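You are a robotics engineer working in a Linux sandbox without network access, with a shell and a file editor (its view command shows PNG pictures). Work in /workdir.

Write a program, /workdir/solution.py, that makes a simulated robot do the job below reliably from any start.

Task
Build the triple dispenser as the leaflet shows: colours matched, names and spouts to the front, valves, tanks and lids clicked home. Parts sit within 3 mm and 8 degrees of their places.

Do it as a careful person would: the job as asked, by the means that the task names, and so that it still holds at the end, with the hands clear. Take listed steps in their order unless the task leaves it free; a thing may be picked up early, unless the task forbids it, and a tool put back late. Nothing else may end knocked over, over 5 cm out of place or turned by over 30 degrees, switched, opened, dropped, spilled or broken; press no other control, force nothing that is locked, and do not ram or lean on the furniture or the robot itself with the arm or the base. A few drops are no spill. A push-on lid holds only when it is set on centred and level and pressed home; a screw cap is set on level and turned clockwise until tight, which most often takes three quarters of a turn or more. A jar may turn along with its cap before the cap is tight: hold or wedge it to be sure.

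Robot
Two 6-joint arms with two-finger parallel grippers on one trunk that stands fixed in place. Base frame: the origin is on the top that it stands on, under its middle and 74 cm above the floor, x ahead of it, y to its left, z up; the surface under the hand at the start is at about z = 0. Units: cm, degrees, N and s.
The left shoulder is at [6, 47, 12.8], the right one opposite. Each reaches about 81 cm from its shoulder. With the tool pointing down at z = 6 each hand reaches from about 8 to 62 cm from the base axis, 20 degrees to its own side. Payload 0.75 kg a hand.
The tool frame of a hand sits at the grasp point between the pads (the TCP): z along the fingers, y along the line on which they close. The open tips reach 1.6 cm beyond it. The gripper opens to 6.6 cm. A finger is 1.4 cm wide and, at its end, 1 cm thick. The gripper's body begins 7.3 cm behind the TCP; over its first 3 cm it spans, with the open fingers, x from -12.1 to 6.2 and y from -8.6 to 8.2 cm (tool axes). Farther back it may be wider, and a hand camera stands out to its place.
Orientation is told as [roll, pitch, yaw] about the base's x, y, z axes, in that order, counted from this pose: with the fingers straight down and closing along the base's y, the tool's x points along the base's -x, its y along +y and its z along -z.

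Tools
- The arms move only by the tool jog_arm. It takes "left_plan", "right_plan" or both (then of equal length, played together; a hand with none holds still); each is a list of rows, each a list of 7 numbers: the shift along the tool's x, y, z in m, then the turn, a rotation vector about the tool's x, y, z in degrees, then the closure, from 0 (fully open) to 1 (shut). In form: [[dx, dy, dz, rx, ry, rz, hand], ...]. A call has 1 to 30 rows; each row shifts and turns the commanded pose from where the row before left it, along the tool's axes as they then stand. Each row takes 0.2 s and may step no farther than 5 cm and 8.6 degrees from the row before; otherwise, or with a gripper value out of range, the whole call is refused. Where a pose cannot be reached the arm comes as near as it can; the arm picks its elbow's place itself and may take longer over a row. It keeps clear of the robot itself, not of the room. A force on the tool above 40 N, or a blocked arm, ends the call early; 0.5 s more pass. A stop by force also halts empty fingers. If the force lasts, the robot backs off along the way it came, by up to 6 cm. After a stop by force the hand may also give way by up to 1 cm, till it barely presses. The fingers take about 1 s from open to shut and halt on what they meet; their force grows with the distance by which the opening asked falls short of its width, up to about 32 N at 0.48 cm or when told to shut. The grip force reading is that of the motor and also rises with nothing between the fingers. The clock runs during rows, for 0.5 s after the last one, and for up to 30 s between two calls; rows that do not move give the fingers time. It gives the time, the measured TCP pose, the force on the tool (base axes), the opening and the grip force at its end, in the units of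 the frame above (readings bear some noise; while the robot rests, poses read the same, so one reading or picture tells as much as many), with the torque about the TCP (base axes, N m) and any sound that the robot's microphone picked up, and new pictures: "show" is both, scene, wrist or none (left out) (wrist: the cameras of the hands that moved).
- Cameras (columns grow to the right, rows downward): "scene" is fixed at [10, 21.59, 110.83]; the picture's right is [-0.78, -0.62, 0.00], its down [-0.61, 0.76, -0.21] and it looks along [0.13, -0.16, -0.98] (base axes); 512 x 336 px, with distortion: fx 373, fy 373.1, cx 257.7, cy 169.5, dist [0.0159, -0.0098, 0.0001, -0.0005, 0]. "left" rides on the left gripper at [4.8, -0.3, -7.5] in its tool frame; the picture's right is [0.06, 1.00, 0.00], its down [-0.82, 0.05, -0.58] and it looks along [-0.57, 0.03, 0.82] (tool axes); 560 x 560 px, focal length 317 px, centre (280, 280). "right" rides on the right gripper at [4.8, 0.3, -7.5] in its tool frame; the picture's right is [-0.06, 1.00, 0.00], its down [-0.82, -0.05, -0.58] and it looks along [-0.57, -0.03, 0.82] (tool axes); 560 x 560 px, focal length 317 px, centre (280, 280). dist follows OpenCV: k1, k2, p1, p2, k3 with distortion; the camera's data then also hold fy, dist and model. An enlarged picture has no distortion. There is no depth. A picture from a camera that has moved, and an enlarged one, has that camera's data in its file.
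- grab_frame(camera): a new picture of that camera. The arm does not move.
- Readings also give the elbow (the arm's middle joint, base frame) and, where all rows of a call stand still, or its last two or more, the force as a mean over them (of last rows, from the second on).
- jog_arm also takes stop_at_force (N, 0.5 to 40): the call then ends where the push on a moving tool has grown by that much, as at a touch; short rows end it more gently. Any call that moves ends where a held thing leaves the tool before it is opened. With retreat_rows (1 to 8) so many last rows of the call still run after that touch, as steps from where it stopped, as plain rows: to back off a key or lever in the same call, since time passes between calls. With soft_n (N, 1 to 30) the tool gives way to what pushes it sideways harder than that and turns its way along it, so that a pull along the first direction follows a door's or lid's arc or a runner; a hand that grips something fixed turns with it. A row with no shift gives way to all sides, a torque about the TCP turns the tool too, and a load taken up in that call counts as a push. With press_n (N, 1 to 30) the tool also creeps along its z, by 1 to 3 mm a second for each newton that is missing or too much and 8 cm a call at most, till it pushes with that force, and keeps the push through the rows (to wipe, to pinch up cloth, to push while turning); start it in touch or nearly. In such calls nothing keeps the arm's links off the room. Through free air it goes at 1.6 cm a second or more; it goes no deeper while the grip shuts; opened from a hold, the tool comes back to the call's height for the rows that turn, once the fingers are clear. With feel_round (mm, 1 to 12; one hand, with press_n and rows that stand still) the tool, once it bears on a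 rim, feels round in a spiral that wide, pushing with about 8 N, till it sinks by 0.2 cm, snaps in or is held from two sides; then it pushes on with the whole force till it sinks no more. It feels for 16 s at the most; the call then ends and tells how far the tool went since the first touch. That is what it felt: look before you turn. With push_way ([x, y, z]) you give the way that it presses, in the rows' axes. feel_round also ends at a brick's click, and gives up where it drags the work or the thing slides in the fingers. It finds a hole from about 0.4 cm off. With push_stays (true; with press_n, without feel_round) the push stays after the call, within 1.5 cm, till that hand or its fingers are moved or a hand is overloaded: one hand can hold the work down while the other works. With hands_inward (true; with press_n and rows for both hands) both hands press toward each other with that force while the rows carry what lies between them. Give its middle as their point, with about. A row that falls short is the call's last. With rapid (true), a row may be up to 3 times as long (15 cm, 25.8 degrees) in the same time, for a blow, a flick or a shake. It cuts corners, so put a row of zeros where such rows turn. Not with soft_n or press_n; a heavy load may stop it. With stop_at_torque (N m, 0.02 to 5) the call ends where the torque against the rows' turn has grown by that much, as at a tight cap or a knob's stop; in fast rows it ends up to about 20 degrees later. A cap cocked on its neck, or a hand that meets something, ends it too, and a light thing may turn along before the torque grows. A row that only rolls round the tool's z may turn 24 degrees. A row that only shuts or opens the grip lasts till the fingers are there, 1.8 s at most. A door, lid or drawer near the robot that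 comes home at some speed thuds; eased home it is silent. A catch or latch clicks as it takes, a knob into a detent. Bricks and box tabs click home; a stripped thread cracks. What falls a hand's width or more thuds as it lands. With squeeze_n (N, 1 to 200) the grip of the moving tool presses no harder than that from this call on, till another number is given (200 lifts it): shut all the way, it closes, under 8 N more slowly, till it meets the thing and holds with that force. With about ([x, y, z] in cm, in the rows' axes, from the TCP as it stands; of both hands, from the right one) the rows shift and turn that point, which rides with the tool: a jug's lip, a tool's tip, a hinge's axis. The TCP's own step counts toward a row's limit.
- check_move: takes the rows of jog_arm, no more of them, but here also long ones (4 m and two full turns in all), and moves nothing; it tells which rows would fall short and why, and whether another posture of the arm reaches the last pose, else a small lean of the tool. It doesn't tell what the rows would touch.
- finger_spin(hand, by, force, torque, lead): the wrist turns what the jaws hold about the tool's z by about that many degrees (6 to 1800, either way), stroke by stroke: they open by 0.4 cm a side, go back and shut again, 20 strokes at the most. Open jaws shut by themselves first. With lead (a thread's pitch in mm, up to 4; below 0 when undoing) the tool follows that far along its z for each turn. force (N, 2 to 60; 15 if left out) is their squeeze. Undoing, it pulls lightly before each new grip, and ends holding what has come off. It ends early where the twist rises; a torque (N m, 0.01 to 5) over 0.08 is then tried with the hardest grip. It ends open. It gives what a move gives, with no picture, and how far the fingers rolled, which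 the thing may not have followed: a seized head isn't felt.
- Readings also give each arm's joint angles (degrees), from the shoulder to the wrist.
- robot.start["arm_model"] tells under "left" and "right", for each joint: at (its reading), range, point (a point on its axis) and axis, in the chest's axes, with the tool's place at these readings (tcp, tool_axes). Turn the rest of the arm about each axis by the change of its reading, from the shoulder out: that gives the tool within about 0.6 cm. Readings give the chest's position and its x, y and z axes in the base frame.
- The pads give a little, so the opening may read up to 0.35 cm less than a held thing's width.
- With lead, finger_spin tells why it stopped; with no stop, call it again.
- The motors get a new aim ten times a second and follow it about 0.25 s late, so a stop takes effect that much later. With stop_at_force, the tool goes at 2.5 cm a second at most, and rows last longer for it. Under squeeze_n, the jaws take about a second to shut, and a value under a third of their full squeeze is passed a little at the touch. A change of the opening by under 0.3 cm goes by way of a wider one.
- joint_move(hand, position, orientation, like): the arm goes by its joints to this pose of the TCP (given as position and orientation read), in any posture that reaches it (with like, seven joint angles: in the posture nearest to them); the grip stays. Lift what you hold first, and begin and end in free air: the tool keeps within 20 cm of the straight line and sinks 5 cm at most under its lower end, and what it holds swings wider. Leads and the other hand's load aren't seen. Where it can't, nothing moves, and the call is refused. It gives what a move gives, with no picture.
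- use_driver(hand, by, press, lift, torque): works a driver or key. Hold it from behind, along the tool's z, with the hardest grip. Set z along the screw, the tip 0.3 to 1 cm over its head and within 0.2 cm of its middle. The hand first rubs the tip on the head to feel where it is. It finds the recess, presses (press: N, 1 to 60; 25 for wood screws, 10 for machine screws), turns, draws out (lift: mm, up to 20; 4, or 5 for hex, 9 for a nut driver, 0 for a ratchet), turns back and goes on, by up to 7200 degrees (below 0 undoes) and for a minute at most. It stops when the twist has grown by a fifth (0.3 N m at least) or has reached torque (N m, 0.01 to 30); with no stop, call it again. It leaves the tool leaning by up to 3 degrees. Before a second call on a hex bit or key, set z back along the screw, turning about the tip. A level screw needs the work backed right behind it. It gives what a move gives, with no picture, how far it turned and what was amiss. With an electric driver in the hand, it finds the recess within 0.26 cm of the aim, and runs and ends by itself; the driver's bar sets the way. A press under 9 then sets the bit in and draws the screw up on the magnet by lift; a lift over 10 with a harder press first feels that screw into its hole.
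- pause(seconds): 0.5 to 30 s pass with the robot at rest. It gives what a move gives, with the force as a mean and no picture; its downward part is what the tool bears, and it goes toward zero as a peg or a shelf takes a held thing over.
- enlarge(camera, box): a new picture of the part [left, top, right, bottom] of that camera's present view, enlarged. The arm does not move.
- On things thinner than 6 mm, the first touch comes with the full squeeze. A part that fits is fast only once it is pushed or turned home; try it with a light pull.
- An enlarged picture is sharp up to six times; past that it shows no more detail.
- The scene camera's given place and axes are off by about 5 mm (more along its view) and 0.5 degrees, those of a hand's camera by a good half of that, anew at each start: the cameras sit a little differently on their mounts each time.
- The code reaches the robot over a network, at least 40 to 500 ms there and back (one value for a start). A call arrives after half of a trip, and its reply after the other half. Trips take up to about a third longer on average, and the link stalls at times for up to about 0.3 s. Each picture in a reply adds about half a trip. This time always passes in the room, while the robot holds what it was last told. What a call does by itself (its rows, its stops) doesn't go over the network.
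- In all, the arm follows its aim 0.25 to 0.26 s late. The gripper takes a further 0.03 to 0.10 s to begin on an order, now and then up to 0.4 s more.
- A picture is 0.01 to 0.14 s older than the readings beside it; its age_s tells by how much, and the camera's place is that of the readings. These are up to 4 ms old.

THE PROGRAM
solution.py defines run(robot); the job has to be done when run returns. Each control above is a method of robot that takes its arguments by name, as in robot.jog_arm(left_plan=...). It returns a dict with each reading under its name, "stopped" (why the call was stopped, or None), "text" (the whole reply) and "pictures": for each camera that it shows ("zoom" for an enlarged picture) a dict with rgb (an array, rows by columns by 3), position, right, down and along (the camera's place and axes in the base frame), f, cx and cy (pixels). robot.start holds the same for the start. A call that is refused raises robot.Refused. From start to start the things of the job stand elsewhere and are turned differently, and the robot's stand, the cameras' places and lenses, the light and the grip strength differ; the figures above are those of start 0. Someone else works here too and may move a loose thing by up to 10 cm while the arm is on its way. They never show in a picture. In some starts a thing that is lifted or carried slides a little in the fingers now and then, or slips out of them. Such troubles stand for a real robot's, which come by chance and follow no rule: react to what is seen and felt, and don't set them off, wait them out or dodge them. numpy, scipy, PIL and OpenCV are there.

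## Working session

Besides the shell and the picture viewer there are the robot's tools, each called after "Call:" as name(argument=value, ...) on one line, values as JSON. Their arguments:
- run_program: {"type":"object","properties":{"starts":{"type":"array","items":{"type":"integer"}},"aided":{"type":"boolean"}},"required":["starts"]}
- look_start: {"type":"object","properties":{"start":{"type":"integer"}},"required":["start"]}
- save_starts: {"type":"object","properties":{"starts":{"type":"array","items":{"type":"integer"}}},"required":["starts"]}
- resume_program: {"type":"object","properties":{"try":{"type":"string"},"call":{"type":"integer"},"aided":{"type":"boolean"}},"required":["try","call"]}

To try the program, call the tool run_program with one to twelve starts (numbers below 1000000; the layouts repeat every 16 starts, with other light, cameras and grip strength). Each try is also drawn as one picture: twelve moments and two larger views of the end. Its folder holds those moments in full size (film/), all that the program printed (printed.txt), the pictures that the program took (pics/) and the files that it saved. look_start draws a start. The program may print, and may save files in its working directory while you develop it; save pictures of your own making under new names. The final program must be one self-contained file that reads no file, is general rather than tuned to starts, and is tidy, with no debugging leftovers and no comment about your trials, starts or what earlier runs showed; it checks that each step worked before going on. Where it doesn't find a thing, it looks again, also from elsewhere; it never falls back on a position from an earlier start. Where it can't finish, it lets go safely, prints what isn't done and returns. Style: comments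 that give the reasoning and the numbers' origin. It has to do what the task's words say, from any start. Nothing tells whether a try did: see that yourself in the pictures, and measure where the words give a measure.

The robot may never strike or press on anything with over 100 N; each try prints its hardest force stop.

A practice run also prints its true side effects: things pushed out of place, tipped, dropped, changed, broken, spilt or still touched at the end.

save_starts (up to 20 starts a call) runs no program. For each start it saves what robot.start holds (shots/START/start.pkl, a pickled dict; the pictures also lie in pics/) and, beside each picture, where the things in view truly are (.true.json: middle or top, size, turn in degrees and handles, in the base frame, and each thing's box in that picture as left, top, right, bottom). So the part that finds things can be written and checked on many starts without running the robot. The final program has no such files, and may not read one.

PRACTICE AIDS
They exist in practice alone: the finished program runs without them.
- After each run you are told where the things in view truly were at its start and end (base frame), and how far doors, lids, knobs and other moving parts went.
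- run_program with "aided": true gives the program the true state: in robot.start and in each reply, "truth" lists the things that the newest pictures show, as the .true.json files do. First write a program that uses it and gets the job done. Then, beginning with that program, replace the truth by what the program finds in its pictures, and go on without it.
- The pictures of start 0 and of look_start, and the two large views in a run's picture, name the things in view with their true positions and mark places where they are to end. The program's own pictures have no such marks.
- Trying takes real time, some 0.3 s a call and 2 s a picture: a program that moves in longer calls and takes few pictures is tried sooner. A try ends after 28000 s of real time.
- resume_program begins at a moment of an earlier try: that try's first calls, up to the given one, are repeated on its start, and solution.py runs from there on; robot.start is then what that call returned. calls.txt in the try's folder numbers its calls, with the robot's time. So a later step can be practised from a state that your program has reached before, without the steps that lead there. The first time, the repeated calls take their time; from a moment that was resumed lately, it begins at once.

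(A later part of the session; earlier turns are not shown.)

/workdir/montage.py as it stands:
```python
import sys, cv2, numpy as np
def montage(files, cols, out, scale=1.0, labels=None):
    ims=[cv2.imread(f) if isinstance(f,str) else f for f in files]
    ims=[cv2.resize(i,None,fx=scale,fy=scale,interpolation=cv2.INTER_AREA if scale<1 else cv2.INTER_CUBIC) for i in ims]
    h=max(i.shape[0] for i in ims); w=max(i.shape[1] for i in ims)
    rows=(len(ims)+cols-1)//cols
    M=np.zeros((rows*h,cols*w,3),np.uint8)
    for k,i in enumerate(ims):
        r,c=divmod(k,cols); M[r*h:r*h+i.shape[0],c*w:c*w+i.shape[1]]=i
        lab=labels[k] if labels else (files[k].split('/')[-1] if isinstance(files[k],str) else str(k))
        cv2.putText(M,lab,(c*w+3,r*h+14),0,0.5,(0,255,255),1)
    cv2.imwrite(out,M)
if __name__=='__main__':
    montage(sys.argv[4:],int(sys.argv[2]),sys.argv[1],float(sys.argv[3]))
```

```bash
cd /workdir; head -11 runs/031_start5/printed.txt; grep -h "TEXT" runs/020_start*/detail.txt | cut -c1-420 | head; tail -22 runs/020_start5/detail.txt | cut -c1-200
```

```text
1 dtau [ 11.05 -52.20 -18.07   7.40  18.12  -1.17] dq [ 0.00  0.00 -0.14 -0.00  0.13 -0.00] k 52
1 dtau [  4.58 -39.23  26.88   3.01  50.80   0.81] dq [ 0.01  0.02 -0.02  0.00  0.01  0.01] k 39
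2 dtau [  -2.36  -89.09 -205.93   -3.72 -109.89    2.11] dq [-0.01 -0.11 -0.08 -0.00  0.18 -0.01] k 489
2 dtau [   6.32  -59.68 -132.82    5.72  -75.93   -0.07] dq [-0.02 -0.03 -0.02  0.01 -0.05 -0.02] k 277
4 dtau [ -12.24  -28.55 -111.54   -4.92  -71.46    2.97] dq [-0.05 -0.02 -0.28  0.01  0.20 -0.06] k 143
4 dtau [   5.19  -39.54 -118.65   -4.36  -77.44   -0.57] dq [-0.01 -0.07 -0.01 -0.00  0.09 -0.01] k 201
0 dtau [-24.02 -30.36 -67.72  -7.15 -33.27   0.85] dq [-0.01 -0.07 -0.02  0.01 -0.01 -0.01] k 210
0 dtau [ -4.89 -25.68 -36.93  -3.18 -14.47  -6.03] dq [-0.01 -0.05  0.07 -0.00 -0.02 -0.21] k 43
3 dtau [ -4.78   1.20 -25.77   2.58 -23.32   0.89] dq [-0.05 -0.06  0.03  0.01 -0.07  0.04] k -16
3 dtau [-16.14  23.86  53.40 -10.00  21.13  -3.20] dq [-0.04  0.06 -0.10 -0.00  0.04 -0.04] k 67
clock: 663.1
   TEXT c213 clock: 335.9 | left_position: [21.95, 38.86, 3.99] | left_orientation: [0.0, -2.1, 85.1] | left_contact_force: [-0.3, -0.3, 3.0] | left_wrist_torque: [0.11, 0.15, -0.01] | left_grip_width: 6.58 | left_grip_force: 0.0 | left_joint angles: [29.1, -20.6, 0.0, 150.0, -2.4, 51.5, 115.6] | left_elbow: [1.64, 49.38, 42.94] | left hand out of reach, appr
   TEXT c721 clock: 1160.5 | left_position: [27.05, 46.87, 23.32] | left_orientation: [-1.3, -2.0, 3.5] | left_contact_force: [0.1, -0.1, -0.3] | left_mean force: [-0.21, -0.37, -0.69] | left_wrist_torque: [-0.02, -0.01, 0.02] | left_grip_width: 6.54 | left_grip_force: 0.1 | left_joint angles: [-0.8, -29.6, 0.0, 116.8, 1.2, 90.8, 2.7] | left_elbow: [-3.79, 46
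   TEXT c743 clock: 1218.0 | left_position: [27.04, 46.87, 23.32] | left_orientation: [-1.3, -2.0, 3.5] | left_contact_force: [0.0, -0.2, 0.3] | left_wrist_torque: [-0.04, 0.02, 0.0] | left_grip_width: 6.54 | left_grip_force: 0.0 | left_joint angles: [-0.8, -29.6, 0.0, 116.8, 1.2, 90.8, 2.7] | left_elbow: [-3.79, 46.79, 41.75] | right_position: [32.62, -11.66
   TEXT c745 clock: 1222.0 | left_position: [27.05, 46.87, 23.32] | left_orientation: [-1.3, -2.0, 3.5] | left_contact_force: [0.2, 0.6, 0.4] | left_wrist_torque: [0.0, 0.0, 0.01] | left_grip_width: 6.54 | left_grip_force: 0.0 | left_joint angles: [-0.8, -29.6, 0.0, 116.8, 1.2, 90.8, 2.7] | left_elbow: [-3.79, 46.79, 41.75] | right_position: [32.62, -11.61, 2
   TEXT c749 clock: 1229.9 | left_position: [27.05, 46.87, 23.32] | left_orientation: [-1.3, -2.0, 3.5] | left_contact_force: [-0.8, 1.2, -0.3] | left_wrist_torque: [0.01, 0.0, 0.03] | left_grip_width: 6.54 | left_grip_force: 0.2 | left_joint angles: [-0.8, -29.6, 0.0, 116.8, 1.2, 90.8, 2.7] | left_elbow: [-3.79, 46.79, 41.75] | right_position: [32.51, -19.41
   TEXT c751 clock: 1232.7 | left_position: [27.05, 46.87, 23.32] | left_orientation: [-1.3, -2.0, 3.5] | left_contact_force: [0.5, -0.2, -0.7] | left_wrist_torque: [0.0, 0.0, 0.0] | left_grip_width: 6.54 | left_grip_force: 0.0 | left_joint angles: [-0.8, -29.6, 0.0, 116.8, 1.2, 90.8, 2.7] | left_elbow: [-3.79, 46.79, 41.75] | right_position: [32.44, -19.44, 
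   TEXT c753 clock: 1236.0 | left_position: [27.05, 46.87, 23.32] | left_orientation: [-1.3, -2.0, 3.5] | left_contact_force: [-1.0, -0.2, -0.2] | left_wrist_torque: [0.02, -0.02, -0.01] | left_grip_width: 6.54 | left_grip_force: 0.0 | left_joint angles: [-0.8, -29.6, 0.0, 116.8, 1.2, 90.8, 2.7] | left_elbow: [-3.79, 46.79, 41.75] | right_position: [36.8, -24
   TEXT c755 clock: 1239.3 | left_position: [27.05, 46.87, 23.32] | left_orientation: [-1.3, -2.0, 3.5] | left_contact_force: [0.0, -0.9, 0.6] | left_wrist_torque: [0.0, -0.02, 0.0] | left_grip_width: 6.54 | left_grip_force: 0.0 | left_joint angles: [-0.8, -29.6, 0.0, 116.8, 1.2, 90.8, 2.7] | left_elbow: [-3.79, 46.79, 41.75] | right_position: [37.94, -24.46,
   TEXT c846 clock: 1390.5 | left_position: [26.97, 46.62, 22.85] | left_orientation: [-1.2, -2.2, 3.6] | left_contact_force: [2.5, -0.9, 0.2] | left_wrist_torque: [0.05, -0.05, -0.01] | left_grip_width: 6.61 | left_grip_force: 0.0 | left_joint angles: [0.1, -30.0, 0.0, 118.0, 1.0, 89.7, 3.6] | left_elbow: [-3.78, 47.01, 41.86] | right_position: [47.86, -16.1
   TEXT c848 clock: 1393.9 | left_position: [26.93, 46.62, 22.85] | left_orientation: [-1.2, -2.2, 3.6] | left_contact_force: [2.6, -0.6, 0.1] | left_wrist_torque: [0.01, -0.03, 0.01] | left_grip_width: 6.61 | left_grip_force: 0.1 | left_joint angles: [0.1, -30.0, 0.0, 118.0, 1.0, 89.8, 3.6] | left_elbow: [-3.71, 47.05, 41.59] | right_position: [47.72, -16.22
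   TEXT c864 clock: 1421.6 | left_position: [27.5, 46.53, 22.79] | left_orientation: [-1.5, -1.3, 3.6] | left_contact_force: [-1.4, -0.2, 2.0] | left_wrist_torque: [0.04, 0.11, -0.02] | left_grip_widt
   TEXT c866 clock: 1424.1 | left_position: [27.46, 46.52, 22.72] | left_orientation: [-1.5, -1.2, 3.6] | left_contact_force: [-0.3, -0.7, 2.0] | left_wrist_torque: [0.06, 0.12, 0.0] | left_grip_width
   TEXT c868 clock: 1427.0 | left_position: [27.45, 46.53, 22.67] | left_orientation: [-1.6, -1.1, 3.6] | left_contact_force: [0.5, 0.4, 1.1] | left_wrist_torque: [0.05, 0.07, -0.01] | left_grip_width
   TEXT c870 clock: 1430.2 | left_position: [27.48, 46.55, 22.62] | left_orientation: [-1.6, -1.0, 3.6] | left_contact_force: [-0.6, -0.6, 1.0] | left_wrist_torque: [0.05, 0.04, 0.01] | left_grip_widt
   TEXT c872 clock: 1432.7 | left_position: [27.48, 46.56, 22.6] | left_orientation: [-1.6, -1.0, 3.6] | left_contact_force: [-1.0, 0.3, 1.2] | left_wrist_torque: [0.01, 0.04, 0.02] | left_grip_width:
   TEXT c874 clock: 1435.1 | left_position: [27.48, 46.56, 22.58] | left_orientation: [-1.6, -1.0, 3.7] | left_contact_force: [-0.4, -0.2, 0.2] | left_wrist_torque: [0.04, 0.07, 0.01] | left_grip_widt

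== blue lid [ 28.93 -22.72] right tilt 0 cost 5.8 -> [17.50  1.50] t1435 c875 [76.66 35.27 77.69  0.00 67.03 -7.52]
   TEXT c876 clock: 1443.7 | left_position: [27.46, 46.55, 22.54] | left_orientation: [-1.6, -0.9, 3.7] | left_contact_force: [-1.0, 0.8, 1.0] | left_wrist_torque: [0.01, 0.06, -0.01] | left_grip_widt
      fit 204 table c877 35 0.94 [-0.00  0.00  0.03  0.04  0.01  0.49] [0.05 0.04 0.15]
   TEXT c878 clock: 1446.5 | left_position: [27.46, 46.55, 22.53] | left_orientation: [-1.6, -0.9, 3.7] | left_contact_force: [-0.6, -0.2, 0.7] | left_wrist_torque: [0.04, 0.05, 0.0] | left_grip_width
   TEXT c879 clock: 1447.4 | left_position: [27.46, 46.55, 22.52] | left_orientation: [-1.6, -0.8, 3.7] | left_contact_force: [0.4, -0.1, -0.1] | left_wrist_torque: [-0.02, 0.0, -0.01] | left_grip_wid
      fit 205 table c881 21 1.00 [ 0.07  0.20  0.01  0.13 -0.01  0.05] [0.05 0.05 0.17]
  approach (0.6,) from [   6.23   12.62   28.66   42.68   70.06 -127.91]
    c882 [ 16.06   8.90  33.56 -36.35 -89.73 107.93] F [0.50 0.20 0.60] step [  2.56   0.09   0.62 -77.24  26.97]
   TEXT c883 clock: 1459.2 | left_position: [27.48, 46.55, 22.49] | left_orientation: [-1.6, -0.8, 3.7] | left_contact_force: [-1.6, -1.0, -0.6] | left_wrist_torque: [0.03, 0.0, -0.01] | left_grip_wid
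   TEXT c884 clock: 1461.5 | left_position: [27.48, 46.55, 22.49] | left_orientation: [-1.6, -0.8, 3.7] | left_contact_force: [-1.1, -0.5, 0.2] | left_wrist_torque: [0.02, 0.0, 0.03] | left_grip_width
   TEXT c885 clock: 1463.4 | left_position: [27.48, 46.57, 22.47] | left_orientation: [-1.6, -0.8, 3.7] | left_contact_force: [-0.2, -0.4, 0.1] | left_wrist_torque: [0.02, 0.03, 0.05] | left_grip_widt
   TEXT c886 clock: 1464.5 | left_position: [27.48, 46.57, 22.47] | left_orientation: [-1.6, -0.8, 3.7] | left_contact_force: [-1.5, -0.2, -0.7] | left_wrist_torque: [0.03, 0.0, -0.01] | left_grip_wid
   TEXT c887 clock: 1466.4 | left_position: [27.48, 46.57, 22.47] | left_orientation: [-1.6, -0.8, 3.7] | left_contact_force: [-1.3, -0.7, -0.3] | left_wrist_torque: [-0.01, -0.01, -0.02] | left_grip_
   TEXT c888 clock: 1467.6 | left_position: [27.48, 46.57, 22.47] | left_orientation: [-1.6, -0.8, 3.7] | left_contact_force: [-0.7, -0.8, 0.2] | left_wrist_torque: [-0.01, 0.0, 0.0] | left_grip_width
   TEXT c889 clock: 1468.5 | left_position: [27.48, 46.57, 22.46] | left_orientation: [-1.6, -0.7, 3.7] | left_contact_force: [-0.2, -0.3, -1.0] | left_wrist_torque: [0.02, 0.0, 0.03] | left_grip_widt
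```

```bash
cd /workdir; awk '/^== orange lid/,/^== green lid/' runs/020_start5/detail.txt | grep -v "^    c\|held moved" | cut -c1-150 | sed -n '1,14p;60,100p'; cat runs/020_start5/printed.txt | tail -12; sed -n 700,760p runs/020_start5/calls.txt | cut -c1-100 | head -30
```

```text
== orange lid [ 37.58 -22.05] right tilt -16 cost 3.3 -> orange t969 c608 [57.86 33.38 55.35  0.68 75.29 -2.45]
      fit 159 table c610 78 1.00 [-0.04  0.00  0.14  0.09 -0.17 -0.22] [0.02 0.01 0.04]
      fit 160 table c612 97 1.00 [ 0.09 -0.00 -0.03 -0.04  0.13  0.27] [0.01 0.01 0.02]
  approach (0.6,) from [-0.09 -0.04  4.05  0.22 -0.03  0.01]
  lower [0.05 0.60 0.60] from [-0.02  0.07  0.62  0.04  0.09 -0.03] drag 2.7
      fit 161 held c620 119 0.81 [ 0.06  0.01 -0.00  0.08  1.16  0.11] [0.02 0.01 0.02]
      fit 162 base True c622 182 0.78 [-0.06 -0.05  0.00 -0.05  0.07  0.06] [0.01 0.02 0.05]
      fit 163 held c622 119 0.82 [-0.02  0.00  0.01 -0.02 -0.08  0.07] [0.02 0.01 0.02]
  approach (3.0,) from [ 0.03 -0.04  4.79 -0.25  0.32  0.31]
      fit 164 base True c625 189 0.82 [ 0.01 -0.01  0.02 -0.02  0.02 -0.01] [0.01 0.02 0.04]
      fit 165 held c625 117 0.84 [ 0.00 -0.00  0.01  0.05  0.27  0.07] [0.02 0.01 0.01]
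  lower [1.90 0.37 0.60] from [ 0.12  0.08  2.37 -1.11  0.75  0.14] drag 3.1
  lower [0.20 0.40] from [-0.09 -0.02  1.79 -1.71  0.97  0.18] drag 3.1
  lower [-0.50  0.20] from [-0.11 -0.03  0.15 -1.93  1.19  0.17] drag 3.1
  lower [0.20 0.40] from [ 0.08  0.01  1.69 -1.40  0.65  0.03] drag 1.4
  blocked
  press 12
  pressed False
      fit 185 held c716 120 0.07 [-0.02  0.00  0.00 -0.01  0.01  0.05] [0.03 0.01 0.04]
      fit 186 sought c716 129 0.58 [-0.79 -0.04  0.91 -1.42  3.56 -0.03] [0.02 0.01 0.02]
  approach (0.9,) from [ 1.11  0.65  6.14  2.52 -3.41  0.62]
   TEXT c721 clock: 1160.5 | left_position: [27.05, 46.87, 23.32] | left_orientation: [-1.3, -2.0, 3.5] | left_contact_force: [0.1, -0.1, -0.3] | left
      fit 187 held c723 101 0.01 [-0.00  0.00 -0.01  0.01 -0.01  0.00] [0.04 0.01 0.03]
      fit 188 sought c723 90 0.22 [ 0.33 -0.02  0.06  0.01 -1.60 -0.05] [0.02 0.03 0.08]
  approach (0.9,) from [ 0.31  0.10  4.30  1.09 -1.16 -0.08]
      fit 189 held c728 100 0.07 [ 0.18 -0.00  0.08  0.06  0.62 -0.03] [0.03 0.01 0.03]
      fit 190 sought c728 89 0.21 [ 0.27 -0.02 -0.04 -0.03 -0.96  0.00] [0.03 0.03 0.07]
  approach (0.9,) from [0.12 0.01 3.54 0.18 0.11 0.12]
  lower [-0.50  1.20] from [-0.00 -0.00  2.52 -0.00 -0.00 -0.00] drag 1.7
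  blocked
TROUBLE the right hand does not reach that far
   TEXT c743 clock: 1218.0 | left_position: [27.04, 46.87, 23.32] | left_orientation: [-1.3, -2.0, 3.5] | left_contact_force: [0.0, -0.2, 0.3] | left_
   TEXT c745 clock: 1222.0 | left_position: [27.05, 46.87, 23.32] | left_orientation: [-1.3, -2.0, 3.5] | left_contact_force: [0.2, 0.6, 0.4] | left_w
   TEXT c749 clock: 1229.9 | left_position: [27.05, 46.87, 23.32] | left_orientation: [-1.3, -2.0, 3.5] | left_contact_force: [-0.8, 1.2, -0.3] | left
   TEXT c751 clock: 1232.7 | left_position: [27.05, 46.87, 23.32] | left_orientation: [-1.3, -2.0, 3.5] | left_contact_force: [0.5, -0.2, -0.7] | left
   TEXT c753 clock: 1236.0 | left_position: [27.05, 46.87, 23.32] | left_orientation: [-1.3, -2.0, 3.5] | left_contact_force: [-1.0, -0.2, -0.2] | lef
   TEXT c755 clock: 1239.3 | left_position: [27.05, 46.87, 23.32] | left_orientation: [-1.3, -2.0, 3.5] | left_contact_force: [0.0, -0.9, 0.6] | left_

== green lid [ 31.79 -13.16] left tilt -24 cost 4.3 -> green t1257 c767 [-53.05   8.46  95.64   6.74  52.66 -16.26]
    old=getattr(cls,name); setattr(cls,name,lambda self,*a,**k: f(old,self,*a,**k))
                                                                ~^^^^^^^^^^^^^^^^^
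  File "solution.py", line 1858, in _
    log('    c%d'%(S.calls),-self.error(*S.ctx),'F',np.round(F,1),'step',step[:5])
                                                    ~~~~~~~~^^^^^
    return _wrapfunc(a, 'round', decimals=decimals, out=out)
    return _wrapit(obj, method, *args, **kwds)
    result = getattr(arr, method)(*args, **kwds)
TypeError: unsupported operand type(s) for *: 'NoneType' and 'float'
700 1124.9 s jog_arm
701 1125.2 s grab_frame
702 1127.8 s jog_arm
703 1128.0 s grab_frame
704 1130.3 s jog_arm
705 1131.7 s jog_arm
706 1133.0 s jog_arm
707 1134.4 s jog_arm
708 1135.8 s jog_arm
709 1137.1 s jog_arm
710 1138.5 s jog_arm
711 1139.9 s jog_arm
712 1141.3 s jog_arm
713 1142.6 s jog_arm
714 1143.9 s jog_arm
715 1148.9 s jog_arm
716 1149.1 s grab_frame
717 1154.9 s jog_arm
718 1156.3 s jog_arm
719 1157.8 s jog_arm
720 1159.2 s jog_arm
721 1160.5 s jog_arm
722 1163.5 s jog_arm
723 1163.8 s grab_frame
724 1169.1 s jog_arm
725 1170.5 s jog_arm
726 1171.9 s jog_arm
727 1176.0 s jog_arm
728 1176.2 s grab_frame
729 1182.1 s jog_arm
```

```bash
cd /workdir; for s in 0 9 12; do echo "--- $s"; cat runs/020_start$s/printed.txt | cut -c1-200 | tail -14; done; head -30 runs/020_start0/detail.txt | cut -c1-120
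```

```text
--- 0
base [36.97 10.72 -0.07  1.47] n 18 least 15 fronts? 2 t 108.6
Trying again: there is no clear way.
blue plate l0 50s x1  s0.80 [(0.6, 0)]
Trying again: there is no room for the hand at the orange plate.
Trying again: no hand can bring the green plate to its place.
Trying again: no hand can bring the green plate to its place.
Trying again: no hand can bring the green plate to its place.
Trying again: no hand can bring the green plate to its place.
Trying again: no hand can bring the green plate to its place.
Giving up: no hand can bring the green plate to its place.
Not done: green plate, orange plate, blue valve, green valve, orange valve, blue seal, green seal, orange seal, blue tank, green tank, orange tank, blue strainer, green strainer, orange strainer, blue
clicks {'blue': 0} cpu 84
--- 9
    ~~~~~~~~~~^^^^^^
  File "solution.py", line 1830, in <lambda>
    old=getattr(cls,name); setattr(cls,name,lambda self,*a,**k: f(old,self,*a,**k))
                                                                ~^^^^^^^^^^^^^^^^^
  File "solution.py", line 1858, in _
    log('    c%d'%(S.calls),-self.error(*S.ctx),'F',np.round(F,1),'step',step[:5])
                                                    ~~~~~~~~^^^^^
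    return _wrapfunc(a, 'round', decimals=decimals, out=out)
    return _wrapit(obj, method, *args, **kwds)
    result = getattr(arr, method)(*args, **kwds)
TypeError: unsupported operand type(s) for *: 'NoneType' and 'float'
--- 12
    ~~~~~~~~~~^^^^^^
  File "solution.py", line 1830, in <lambda>
    old=getattr(cls,name); setattr(cls,name,lambda self,*a,**k: f(old,self,*a,**k))
                                                                ~^^^^^^^^^^^^^^^^^
  File "solution.py", line 1858, in _
    log('    c%d'%(S.calls),-self.error(*S.ctx),'F',np.round(F,1),'step',step[:5])
                                                    ~~~~~~~~^^^^^
    return _wrapfunc(a, 'round', decimals=decimals, out=out)
    return _wrapit(obj, method, *args, **kwds)
    result = getattr(arr, method)(*args, **kwds)
TypeError: unsupported operand type(s) for *: 'NoneType' and 'float'
      fit 1 base True c3 431 0.90 [ 0.02 -0.09 -0.43 -1.16  2.26 -0.95] [0.02 0.02 0.05]
      fit 2 base True c7 499 0.94 [ 0.01 -0.02 -0.15 -0.18  0.50  0.48] [0.01 0.01 0.03]
      fit 3 base True c9 484 0.96 [ 0.01  0.03  0.05  0.19 -0.03 -0.02] [0.01 0.01 0.03]
      fit 4 base True c11 590 0.97 [-0.04  0.02 -0.06 -0.01  0.23  0.04] [0.01 0.01 0.02]
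      fit 5 base False c29 480 0.30 [-0.46  0.22 -0.37  2.53  4.26 -2.63] [0.03 0.03 0.05]
      fit 6 base False c31 464 0.32 [-0.21 -0.08  0.09  1.48  4.03 -2.52] [0.02 0.09 0.10]
leaflet [array([57.37, 13.37])]
blue tank [40.34 32.97 -0.07] 6 56 True True
blue plate [29.18 48.75  0.09] 73 7 False False
green valve [32.58 30.71 -0.18] -4 49 True True
orange tank [47.16 23.11 -0.02] 7 61 True True
seal [49.63  8.79 -0.07] 0 15 True True
seal [16.70 19.77  0.19] 0 21 True True
strainer [24.11 11.44  0.66] -3 75 True True
blue valve [29.72 50.24 -0.14] 163 39 True True
seal [32.31 41.17 -0.02] 1 15 True True
green tank [51.67 43.04 -0.07] -5 43 True True
orange plate [52.04 -6.63  0.29] 79 22 False True
orange valve [41.95 40.82 -0.14] -4 57 True True
strainer [50.66  0.25  0.03] 0 17 True True
blue plate [ 16.15 -15.17   0.20] 39 32 False True
green plate [ 48.40 -19.69  -0.75] -56 28 True True
green lid [40.54 -8.64  0.05] 0 53 True True
orange plate [51.40 -6.99 -0.26] 78 13 False False
orange lid [ 27.53 -14.62   0.75] 0 45 True True
strainer [46.98 -0.79  1.98] -4 13 True False
strainer [44.44 -0.67  4.28] 18 8 True False
blue lid [ 38.93 -28.22   0.03] -1 31 True True
strainer [ 37.75 -17.92  -0.76] -1 61 True True
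blue lid [ 39.68 -27.96   0.28] 2 30 True False
```

```bash
cd /workdir; python3 montage.py v/m.png 2 1 runs/020_start0/o005.jpg runs/020_start0/o006.jpg; grep -h "^      fit [1-7] " runs/020_start{5,9,12}/detail.txt | cut -c1-110; for s in 9 12; do head -22 runs/020_start$s/printed.txt | grep -v "^ \|Traceback" | cut -c1-160; done
```

```text
      fit 1 base True c3 422 0.94 [-0.07 -0.10  0.13 -2.16 -0.26 -0.33] [0.02 0.02 0.05]
      fit 2 base True c7 494 0.96 [-0.04 -0.02 -0.19 -0.36  0.70  0.36] [0.01 0.01 0.02]
      fit 3 base True c9 472 0.95 [-0.05  0.03  0.00  0.36  0.47 -0.06] [0.01 0.01 0.03]
      fit 4 base True c11 590 0.94 [-0.05 -0.05 -0.04 -0.22  0.23 -0.02] [0.01 0.01 0.02]
      fit 5 base True c29 481 0.91 [-0.34 -0.10  0.11  1.41  1.56 -1.71] [0.01 0.01 0.02]
      fit 6 base True c31 464 0.96 [-0.09 -0.10  0.12  0.22  0.32  0.07] [0.01 0.02 0.02]
      fit 7 table c48 65 1.00 [ 0.01  0.17 -0.28 -0.17  0.11  0.00] [0.02 0.03 0.08]
      fit 1 base True c3 551 0.95 [-0.00  0.02 -0.30 -1.74  1.80  1.03] [0.01 0.01 0.04]
      fit 2 base True c7 507 0.96 [-0.02  0.02 -0.16  0.05  0.19  0.15] [0.01 0.01 0.02]
      fit 3 base True c9 472 0.96 [-0.03  0.03 -0.03  0.29  0.16 -0.01] [0.01 0.01 0.03]
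      fit 4 base True c11 569 0.95 [-0.03  0.00 -0.02 -0.01  0.24  0.12] [0.01 0.01 0.02]
      fit 5 base False c31 478 0.27 [-0.18  0.53 -0.77  2.24  3.93  0.77] [0.03 0.03 0.05]
      fit 6 base False c33 450 0.34 [0.30 0.40 0.33 3.00 3.34 0.10] [0.02 0.07 0.09]
      fit 7 table c49 58 1.00 [ 0.05 -0.05 -0.12  0.34 -1.01  0.03] [0.05 0.03 0.10]
      fit 1 base True c3 404 0.88 [ 0.03  0.07  0.10  1.75 -1.87  0.15] [0.02 0.02 0.06]
      fit 2 base True c7 513 0.95 [-0.03  0.03 -0.24 -0.17  0.68  0.29] [0.01 0.01 0.02]
      fit 3 base True c9 463 0.95 [-0.04  0.04 -0.00  0.15  0.45 -0.04] [0.01 0.01 0.03]
      fit 4 base True c11 604 0.96 [-0.08 -0.05 -0.09 -0.36  0.38 -0.01] [0.01 0.01 0.02]
      fit 5 base True c30 485 0.87 [-0.06  0.71 -0.16 -1.51 -0.90  1.61] [0.02 0.02 0.02]
      fit 6 base True c32 447 0.95 [-0.03 -0.03  0.03 -0.24 -0.18 -0.17] [0.01 0.02 0.03]
      fit 7 table c48 53 0.98 [ 0.00  0.05 -0.08  0.01 -0.08  0.04] [0.03 0.03 0.11]
base [31.93 15.45 -0.06  0.37] n 18 least 16 fronts? 0 t 99.6
orange plate r0 82s x3 wedge0,wedge1 s1.00 [(0.6, 0)]
green plate l0 51s x1  s0.89 [(0.6, 0)]
Trying again: there is no clear way.
Trying again: the blue plate does not go in.
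Trying again: the left arm was stopped: stopped in row 1 (left hand): the force on the tool passed its limit at 48 N (the readings are from after the stop); the
orange valve l0 51s x1 snap,wedge1 s0.99 [(2.8, 0)]
base [36.59  9.81 -0.03 -0.28] n 18 least 20 fronts? 0 t 98.3
orange plate r0 46s x1 sought,sought s0.50 [(0.6, 0)]
green plate r-16 36s x1  s0.87 [(0.6, 0)]
blue plate l0 62s x2 wedge0 s0.79 [(0.6, 0)]
green valve l0 38s x1 snap s0.99 [(2.8, 0)]
orange valve l0 41s x1 snap s0.98 [(2.8, 0)]
```

View /workdir/v/m.png

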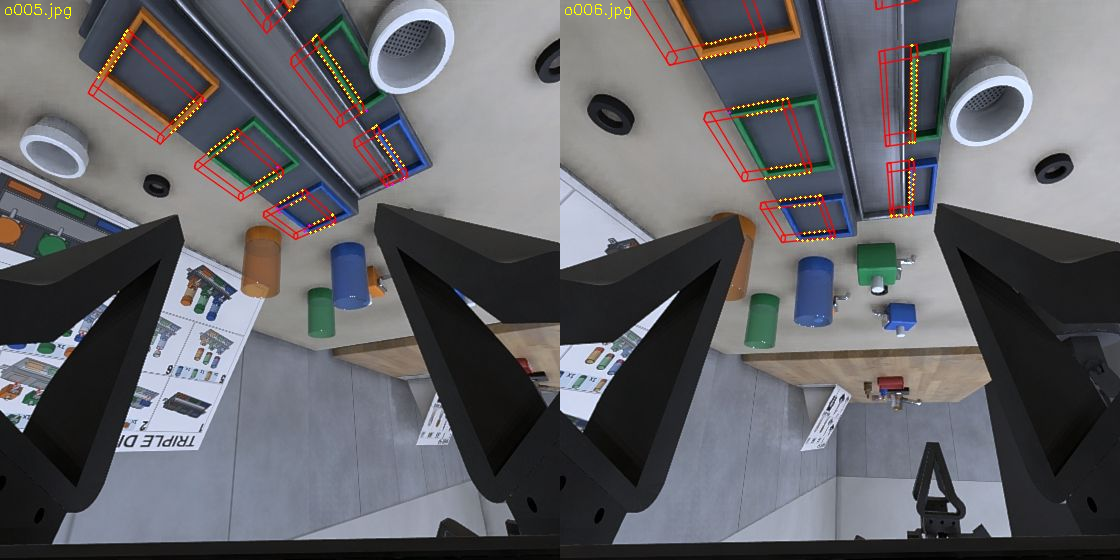

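```bash
cd /workdir; python3 - <<'E'
import pickle,numpy as np
s=pickle.load(open('shots/0/start.pkl','rb'))
for j in s['arm_model']['left']['joints'] if 'joints' in s['arm_model']['left'] else s['arm_model']['left'].items(): print(j)
E
grep -n -B12 -A3 "TEXT c213" runs/020_start12/detail.txt | cut -c1-170; ls runs/020_start0/pics | head -20; cat dev/dlib.py | head -30; cat hv2.py | head -30
```

```text
('at', [40.89, 8.67, 0.0, 80.13, -0.02, 91.91, 40.76])
('range', [[-175.0, 175.0], [-104.0, 70.0], [0.0, 0.0], [2.0, 178.0], [-175.0, 175.0], [-105.0, 126.0], [-175.0, 175.0]])
('point', [[6.0, 47.0, -4.8], [6.0, 47.0, 0.0], [6.0, 47.0, 0.0], [13.87, 40.19, 28.76], [28.98, 27.1, 29.18], [36.54, 20.55, 29.39], [36.45, 20.64, 18.92]])
('axis', [[0.0, 0.0, -1.0], [0.6547, 0.7559, 0.0], [0.0, 0.0, 0.0], [0.6547, 0.7559, 0.0], [-0.7558, 0.6545, -0.0209], [0.6546, 0.7559, 0.0004], [0.009, -0.0084, 0.9999]])
('slides', [False, False, False, False, False, False, False])
('tcp', [36.37, 20.72, 9.42])
('tool_axes', [[-1.0, 0.0014, 0.0083], [0.0015, 1.0, 0.0084], [-0.0083, 0.0084, -0.9999]])
240-  pressed True
241-      fit 56 base False c205 255 0.36 [-0.14 -0.16  0.22 -0.37  0.11  0.11] [0.02 0.01 0.03]
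242-      fit 57 placed c205 112 0.98 [ 0.04  0.00 -0.08 -0.18  1.75  0.07] [0.03 0.02 0.02]
243-DONE orange valve l0 41s x1 snap s0.98 [(2.8, 0)] [{'name': 'dosing valve', 'centre': [35.2, 1.5, 5.4], 'size': [4.6, 7.2, 5.2], 'yaw': -90.0, 'tilt': 0, 'foot_top_z'
244-
245-== blue valve [21.86 37.86] left tilt 0 cost 0.3 -> blue t324 c205 [-43.14  18.34  98.84   0.00  62.82 -43.12]
246-      fit 58 table c207 82 0.99 [ 0.09  0.01 -0.18  0.04  0.07 -0.07] [0.03 0.03 0.06]
247-      fit 59 table c209 109 1.00 [ 0.12  0.03 -0.11  0.08  0.17  0.20] [0.02 0.02 0.03]
248-  approach (0.6,) from [-0.10  0.08  4.30 -0.00 -0.20 -0.32]
249-    c210 [-0.01 -0.02  3.25 -0.06 -0.30 -0.08] F [-0.10 -0.80  3.00] step [ 0.12  1.57  0.97 -0.05 -2.45]
250-    c211 [ 0.02 -0.05  2.42 -0.01 -0.21  0.29] F [-0.10 -0.10  3.50] step [-0.00  1.47  0.97  0.06 -2.29]
251-    c212 [ 0.03  0.05  1.42  0.34 -0.25 -0.04] F [0.00 0.20 3.30] step [-0.00  1.51  1.03  0.09 -2.44]
252:   TEXT c213 clock: 335.9 | left_position: [21.95, 38.86, 3.99] | left_orientation: [0.0, -2.1, 85.1] | left_contact_force: [-0.3, -0.3, 3.0] | left_wrist_torque: [0.
000_left.json
000_left.png
000_right.json
000_right.png
000_scene.json
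000_scene.png
004_left.json
004_left.png
007_left.json
007_left.png
009_left.json
009_left.png
012_left.json
012_left.png
014_left.json
014_left.png
017_left.json
017_left.png
018_zoom.json
018_zoom.png

import pickle, time, traceback, sys
np.set_printoptions(precision=2, suppress=True, linewidth=190)
DETAIL=open('detail.txt','w')
def log(*a): print(*a,file=DETAIL,flush=True)
def bgr(view): return np.clip(view.image[:,:,::-1]*160,0,255).astype(np.uint8).copy()
def overlay(view,fit):
    im=bgr(view)
    for s in fit.solids:
        Q=apply(fit.pose,s.corners)
        if Q[:,2].min()>.3 and s.colour: cv2.polylines(im,[(cv2.convexHull(view.pixels(Q).astype(np.float32))*16).astype(np.int32)],True,(0,0,255),1,cv2.LINE_AA,4)
    for t,ok in zip(fit.targets,fit.on_edge): cv2.circle(im,tuple(int(round(a)) for a in t),1,(0,255,255) if ok else (255,0,255),-1)
    return im
def say(arm,b,goal,t):
    r=arm.reply; P=inv(frame(goal[:3,3]))@(arm.pose()@b.held.pose if b.held else arm.pose())@inv(frame(rotation=goal[:3,:3]))
    log(t,'t%.0f'%r['clock'],P[:3,3],rotvec(P),'F',arm.force.round(1),'w',arm.opening,r.get('heard') or '')
NFIT=[0]
def watch_fits():
    fit0=Eye.fit
    def fit(self,solids,expect,own,others,view=None,start=None):
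        p0=expect()[0]; f=fit0(self,solids,expect,own,others,view,start); NFIT[0]+=1
        cv2.imwrite('o%03d.jpg'%NFIT[0],overlay(view or self.view,f)); log('      fit',NFIT[0],len(solids),f.seen,'%.2f'%f.support,untwist(inv(p0)@f.pose),np.sqrt(np.diag(f.cov)))
        return f
    Eye.fit=fit
def truth_near(arm,point,r=3):
    return [(t['name'],t['centre'],t['yaw'],t['tilt'],t['foot_top_z']) for t in arm.robot.grab_frame(camera=arm.side).get('truth',[]) if norm(np.array(t['centre'][:2])-point[:2])<r]
from ba import *
cases=pickle.load(open('hv.pkl','rb'))
def test(show=None):
    R={}; ims=[]
    for run,n,side,k,col,p,white,cam,P,oth,fing in cases:
        v=View(p,white); so=part_solids(k,col); op={'plate':4.2,'seal':4.8}.get(k,6.6)
        others=[(s,inv(cam)@PP) for kk,PP in oth for s in part_solids(kk,'grey')]+[(s,fing) for o in (op,6.6) for s in finger_solids(o,.12)]
        p0=inv(cam)@P; p1,con=v.align(so,p0,others,16)
        if con<.06: continue
        f=Fit(v,so,p1,spread(.5,.5,.5,.3,.3,4),others,reaches=(10,8,5,3,3))
        if f.seen<30 or f.support<.3: continue
        d=untwist(inv(P)@cam@f.pose); R.setdefault(k,[]).append((d[2],f.support,norm(p0[:3,3])))
        if show==k:
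            im=bgr(v); draw(im,v,so,f.pose); dots(im,f); c=v.pixels(apply(f.pose,(0,0,1.5))).astype(int); h=int(v.f*4.2/f.pose[2,3])+6
            im=cv2.copyMakeBorder(im,300,300,300,300,0)[c[1]+300-h:c[1]+300+h,c[0]+300-h:c[0]+300+h]; im=cv2.resize(im,(260,260)); cv2.putText(im,'%s %d z%.2f s%.2f'%(run[9:],n,d[2],f.support),(3,14),0,.5,(0,0,0),1); ims.append(im)
    for k,a in R.items():
        a=np.array(a); print('%-9s n%3d z %.2f +- %.2f  worst %.2f  support %.2f min %.2f'%(k,len(a),np.median(a[:,0]),a[:,0].std(),a[np.abs(a[:,0]).argmax(),0],a[:,1].mean(),a[:,1].min()))
    if ims:
        ims=ims[:24]; ims+=[ims[0]*0]*(-len(ims)%6); cv2.imwrite('v/a.png',np.vstack([np.hstack(ims[i:i+6]) for i in range(0,len(ims),6)]))
if __name__=='__main__': test(sys.argv[1] if len(sys.argv)>1 else None)
```

```bash
cd /workdir; awk '/^== orange lid/,/^== green lid/' runs/020_start5/detail.txt | cut -c1-150 | sed -n '18,42p'; awk '/^== strainer \[51/,/^== orange lid/' runs/020_start5/detail.txt | grep -v "held\|fit" | cut -c1-150 | sed -n '9,28p;38,62p'
```

```text
    c624 [ 0.08  0.11  2.41 -0.97  0.51  0.07] F [4.50 6.10 2.70] step [ 0.00 -0.55  2.21 -0.12 -1.59]
      fit 164 base True c625 189 0.82 [ 0.01 -0.01  0.02 -0.02  0.02 -0.01] [0.01 0.02 0.04]
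      fit 165 held c625 117 0.84 [ 0.00 -0.00  0.01  0.05  0.27  0.07] [0.02 0.01 0.01]
      held moved [-0.01 -0.00 -0.00 -0.06  0.27 -0.05] w 5.3
  lower [1.90 0.37 0.60] from [ 0.12  0.08  2.37 -1.11  0.75  0.14] drag 3.1
    c626 [ 0.05  0.14  2.04 -1.27  0.73  0.18] F [5.00 6.20 2.60] step [ 0.00 -0.19  0.93  0.09 -0.63]
    c627 [-0.09 -0.02  1.79 -1.71  0.97  0.18] F [ 0.20  0.50 -1.00] step [-0.00 -0.07  0.25 -0.05 -0.01]
  lower [0.20 0.40] from [-0.09 -0.02  1.79 -1.71  0.97  0.18] drag 3.1
    c628 [-0.07 -0.02  1.44 -1.80  1.02  0.21] F [4.90 6.80 2.70] step [ 0.00 -0.11  0.95  0.00 -0.84]
    c629 [-0.09 -0.01  0.93 -1.84  1.15  0.19] F [4.80 7.50 2.70] step [-0.00 -0.09  0.93  0.00 -0.83]
    c630 [-0.14 -0.05  0.41 -2.02  1.24  0.23] F [5.60 8.30 2.30] step [ 0.00 -0.07  0.89  0.00 -0.82]
    c631 [-0.11 -0.03  0.15 -1.93  1.19  0.17] F [5.50 8.60 2.40] step [ 0.00 -0.03  0.44  0.00 -0.42]
  lower [-0.50  0.20] from [-0.11 -0.03  0.15 -1.93  1.19  0.17] drag 3.1
   HEARD snap c632
    c632 [-0.05 -0.00  0.02 -1.81  1.01  0.28] F [5.80 8.20 2.70] step [ 0.00 -0.02  0.42  0.00 -0.40]
    c633 [-0.06 -0.01  0.02 -1.81  1.01  0.28] F [ 3.20  3.90 -1.10] step [ 0.00  0.01 -0.15 -0.00  0.14]
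  blocked
  press 20
    c634 [-0.07 -0.05  0.00 -1.73  0.96  0.29] F [3.70 4.90 2.40] step [ 0.00  0.33  0.26 -0.00  0.20]
    c635 [-0.09 -0.10 -0.00 -1.77  1.10  0.32] F [3.70 5.00 4.60] step [ 0.00  0.33  0.26 -0.00  0.20]
    c636 [-0.11 -0.15 -0.00 -1.86  1.15  0.31] F [4.60 6.40 7.50] step [ 0.00  0.33  0.26 -0.00  0.20]
    c637 [-0.15 -0.23 -0.01 -1.95  1.20  0.31] F [ 7.20 10.50 11.40] step [ 0.00  0.33  0.26 -0.00  0.20]
   HEARD pop c638
    c638 [-0.20 -0.33 -0.01 -2.13  1.30  0.30] F [ 4.90  6.80 10.80] step [ 0.00  0.33  0.26 -0.00  0.20]
    c639 [-0.22 -0.35  0.06 -2.03  1.24  0.21] F [4.20 6.20 3.30] step [-0.09 -2.13 -0.44  0.13 -0.93]
    c549 [-0.01  0.08 -0.05  0.02 -0.07 -0.21] F [2.10 1.70 2.20] step [ 0.00  0.03  0.20  0.20 -0.08]
  approach (2.8,) from [-0.07 -0.01  5.27  0.19 -0.22 -0.25]
    c555 [-0.12 -0.04  4.41 -0.31 -0.19  0.03] F [ 6.90 10.50  3.90] step [-0.16 -0.34  2.18 -0.09 -1.69]
    c556 [-0.09 -0.02  3.59 -0.34 -0.19  0.24] F [ 6.90 10.80  3.20] step [ 0.00 -0.41  2.30 -0.15 -1.97]
    c557 [ 0.03  0.04  3.00 -0.26 -0.47  0.17] F [ 6.90 10.00  3.30] step [ 0.00 -0.40  2.26 -0.12 -1.95]
  lower [1.70 0.37 0.60] from [ 0.05  0.01  2.95 -0.16 -0.32  0.14] drag 3.9
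    c559 [ 0.00  0.03  2.42 -0.38 -0.28  0.16] F [ 6.60 10.40  2.90] step [-0.00 -0.20  1.07  0.05 -0.85]
    c560 [ 0.05  0.02  2.06 -0.30 -0.34  0.12] F [6.60 9.90 2.90] step [ 0.00 -0.22  1.10 -0.01 -0.91]
    c561 [-0.01  0.01  1.62 -0.26 -0.26  0.01] F [ 6.60 10.20  2.80] step [ 0.00 -0.19  1.01  0.04 -0.82]
  lower [0.20 0.40] from [-0.01  0.01  1.62 -0.26 -0.26  0.01] drag 3.9
    c562 [-0.01 -0.00  1.35 -0.09 -0.36 -0.03] F [5.70 8.90 2.60] step [-0.00 -0.10  0.95  0.00 -0.84]
    c563 [ 0.00  0.02  1.02 -0.09 -0.36  0.01] F [6.00 9.30 2.60] step [-0.00 -0.09  0.92  0.00 -0.83]
    c564 [ 0.01  0.02  0.60 -0.09 -0.36 -0.04] F [5.90 9.40 2.10] step [-0.00 -0.07  0.89  0.00 -0.82]
    c565 [ 0.00 -0.01  0.13 -0.19 -0.31  0.01] F [6.20 9.60 2.40] step [-0.00 -0.06  0.86  0.00 -0.81]
  lower [0.05 0.20] from [ 0.00 -0.01  0.13 -0.19 -0.31  0.01] drag 3.9
    c566 [-0.01 -0.03  0.06 -0.14 -0.23 -0.05] F [6.10 9.90 2.20] step [-0.00 -0.01  0.17  0.00 -0.16]
DONE strainer r-16 49s x1  s0.93 [(12.6, 0)] [{'name': 'strainer', 'centre': [36.5, 1.5, 14.1], 'size': [4.7, 4.7, 3.0], 'yaw': -175.0, 'tilt': 0, 'fo

== strainer [ 60.22 -12.19] right tilt -40 cost 3.4 -> green t911 c569 [62.62 32.50 63.37 -2.22 44.17  3.43]
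  approach (0.6,) from [ 0.04  0.04  3.91  0.11  0.06 -0.14]
    c586 [-0.03  0.01  3.67  0.17 -0.38  0.27] F [5.00 9.50 2.10] step [ 0.00 -0.03  1.69 -0.13 -1.51]
    c587 [-0.03 -0.04  2.57  0.25 -0.26  0.03] F [5.40 9.40 1.60] step [ 0.00  0.00  1.67 -0.15 -1.67]
  lower [1.70 0.37 0.60] from [-0.05 -0.14  2.49  0.12 -0.22  0.02] drag 2.4
    c589 [-0.03 -0.03  2.64  0.32 -0.48 -0.01] F [3.90 7.20 1.20] step [-0.00  0.06  0.69  0.01 -0.98]
    c590 [-0.00  0.04  2.55  0.58 -0.63  0.03] F [4.10 7.50 2.10] step [-0.00  0.06  0.61 -0.06 -0.72]
    c591 [-0.04  0.02  2.09  0.50 -0.58  0.07] F [4.00 7.70 2.00] step [-0.00  0.07  0.53 -0.07 -0.48]
    c592 [-0.01  0.02  1.90  0.67 -0.67  0.12] F [4.20 7.00 1.80] step [ 0.00  0.09  0.51 -0.11 -0.54]
    c593 [ 0.11 -0.04  1.89  0.65 -0.76 -0.35] F [ 1.80  3.20 -0.40] step [-0.00  0.05  0.22 -0.05 -0.21]
    c594 [ 0.01 -0.09  1.73  0.60 -0.47 -0.35] F [3.30 6.10 1.70] step [ 0.00  0.05  0.20  0.23 -0.19]
  lower [0.20 0.40] from [ 0.01 -0.09  1.73  0.60 -0.47 -0.35] drag 2.4
    c595 [-0.02 -0.06  1.39  0.73 -0.45 -0.33] F [3.30 6.40 1.50] step [ 0.00  0.07  0.65 -0.03 -0.72]
    c596 [-0.03 -0.01  1.27  0.90 -0.56 -0.30] F [2.60 4.80 1.60] step [ 0.00  0.08  0.63 -0.03 -0.71]
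    c597 [-0.06 -0.03  0.87  1.03 -0.54 -0.28] F [3.20 6.00 1.90] step [ 0.00  0.09  0.62 -0.04 -0.71]
    c598 [-0.04  0.03  0.71  1.20 -0.64 -0.24] F [2.70 5.30 1.80] step [-0.00  0.10  0.60 -0.04 -0.70]
    c599 [-0.04  0.04  0.51  1.29 -0.69 -0.21] F [2.60 4.80 2.40] step [-0.00  0.10  0.59 -0.04 -0.70]
    c600 [-0.04  0.05  0.34  1.38 -0.74 -0.18] F [2.80 4.60 2.00] step [-0.00  0.09  0.46 -0.03 -0.54]
    c601 [-0.04  0.07  0.23  1.50 -0.72 -0.19] F [2.30 4.50 2.00] step [ 0.00  0.04  0.21 -0.01 -0.25]
  lower [0.05 0.20] from [-0.04  0.07  0.23  1.50 -0.72 -0.19] drag 2.4
    c602 [-0.02  0.11  0.17  1.68 -0.83 -0.16] F [2.40 4.20 3.50] step [ 0.00  0.05  0.25 -0.02 -0.30]
    c603 [-0.01  0.13  0.15  1.76 -0.88 -0.15] F [2.20 3.80 3.80] step [ 0.00  0.04  0.17 -0.01 -0.20]
    c604 [ 0.02  0.15  0.13  1.80 -0.98 -0.00] F [3.30 5.40 6.40] step [ 0.00  0.03  0.14 -0.01 -0.17]
    c605 [ 0.02  0.13  0.13  1.77 -1.05 -0.07] F [0.60 1.30 3.40] step [ 0.00 -0.09 -0.42  0.03  0.51]
  blocked
DONE strainer r-40 57s x1  s0.96 [(12.6, 0)] [{'name': 'strainer', 'centre': [36.4, 10.0, 14.1], 'size': [4.7, 4.7, 3.0], 'yaw': 50.0, 'tilt': 0, 'foo
```

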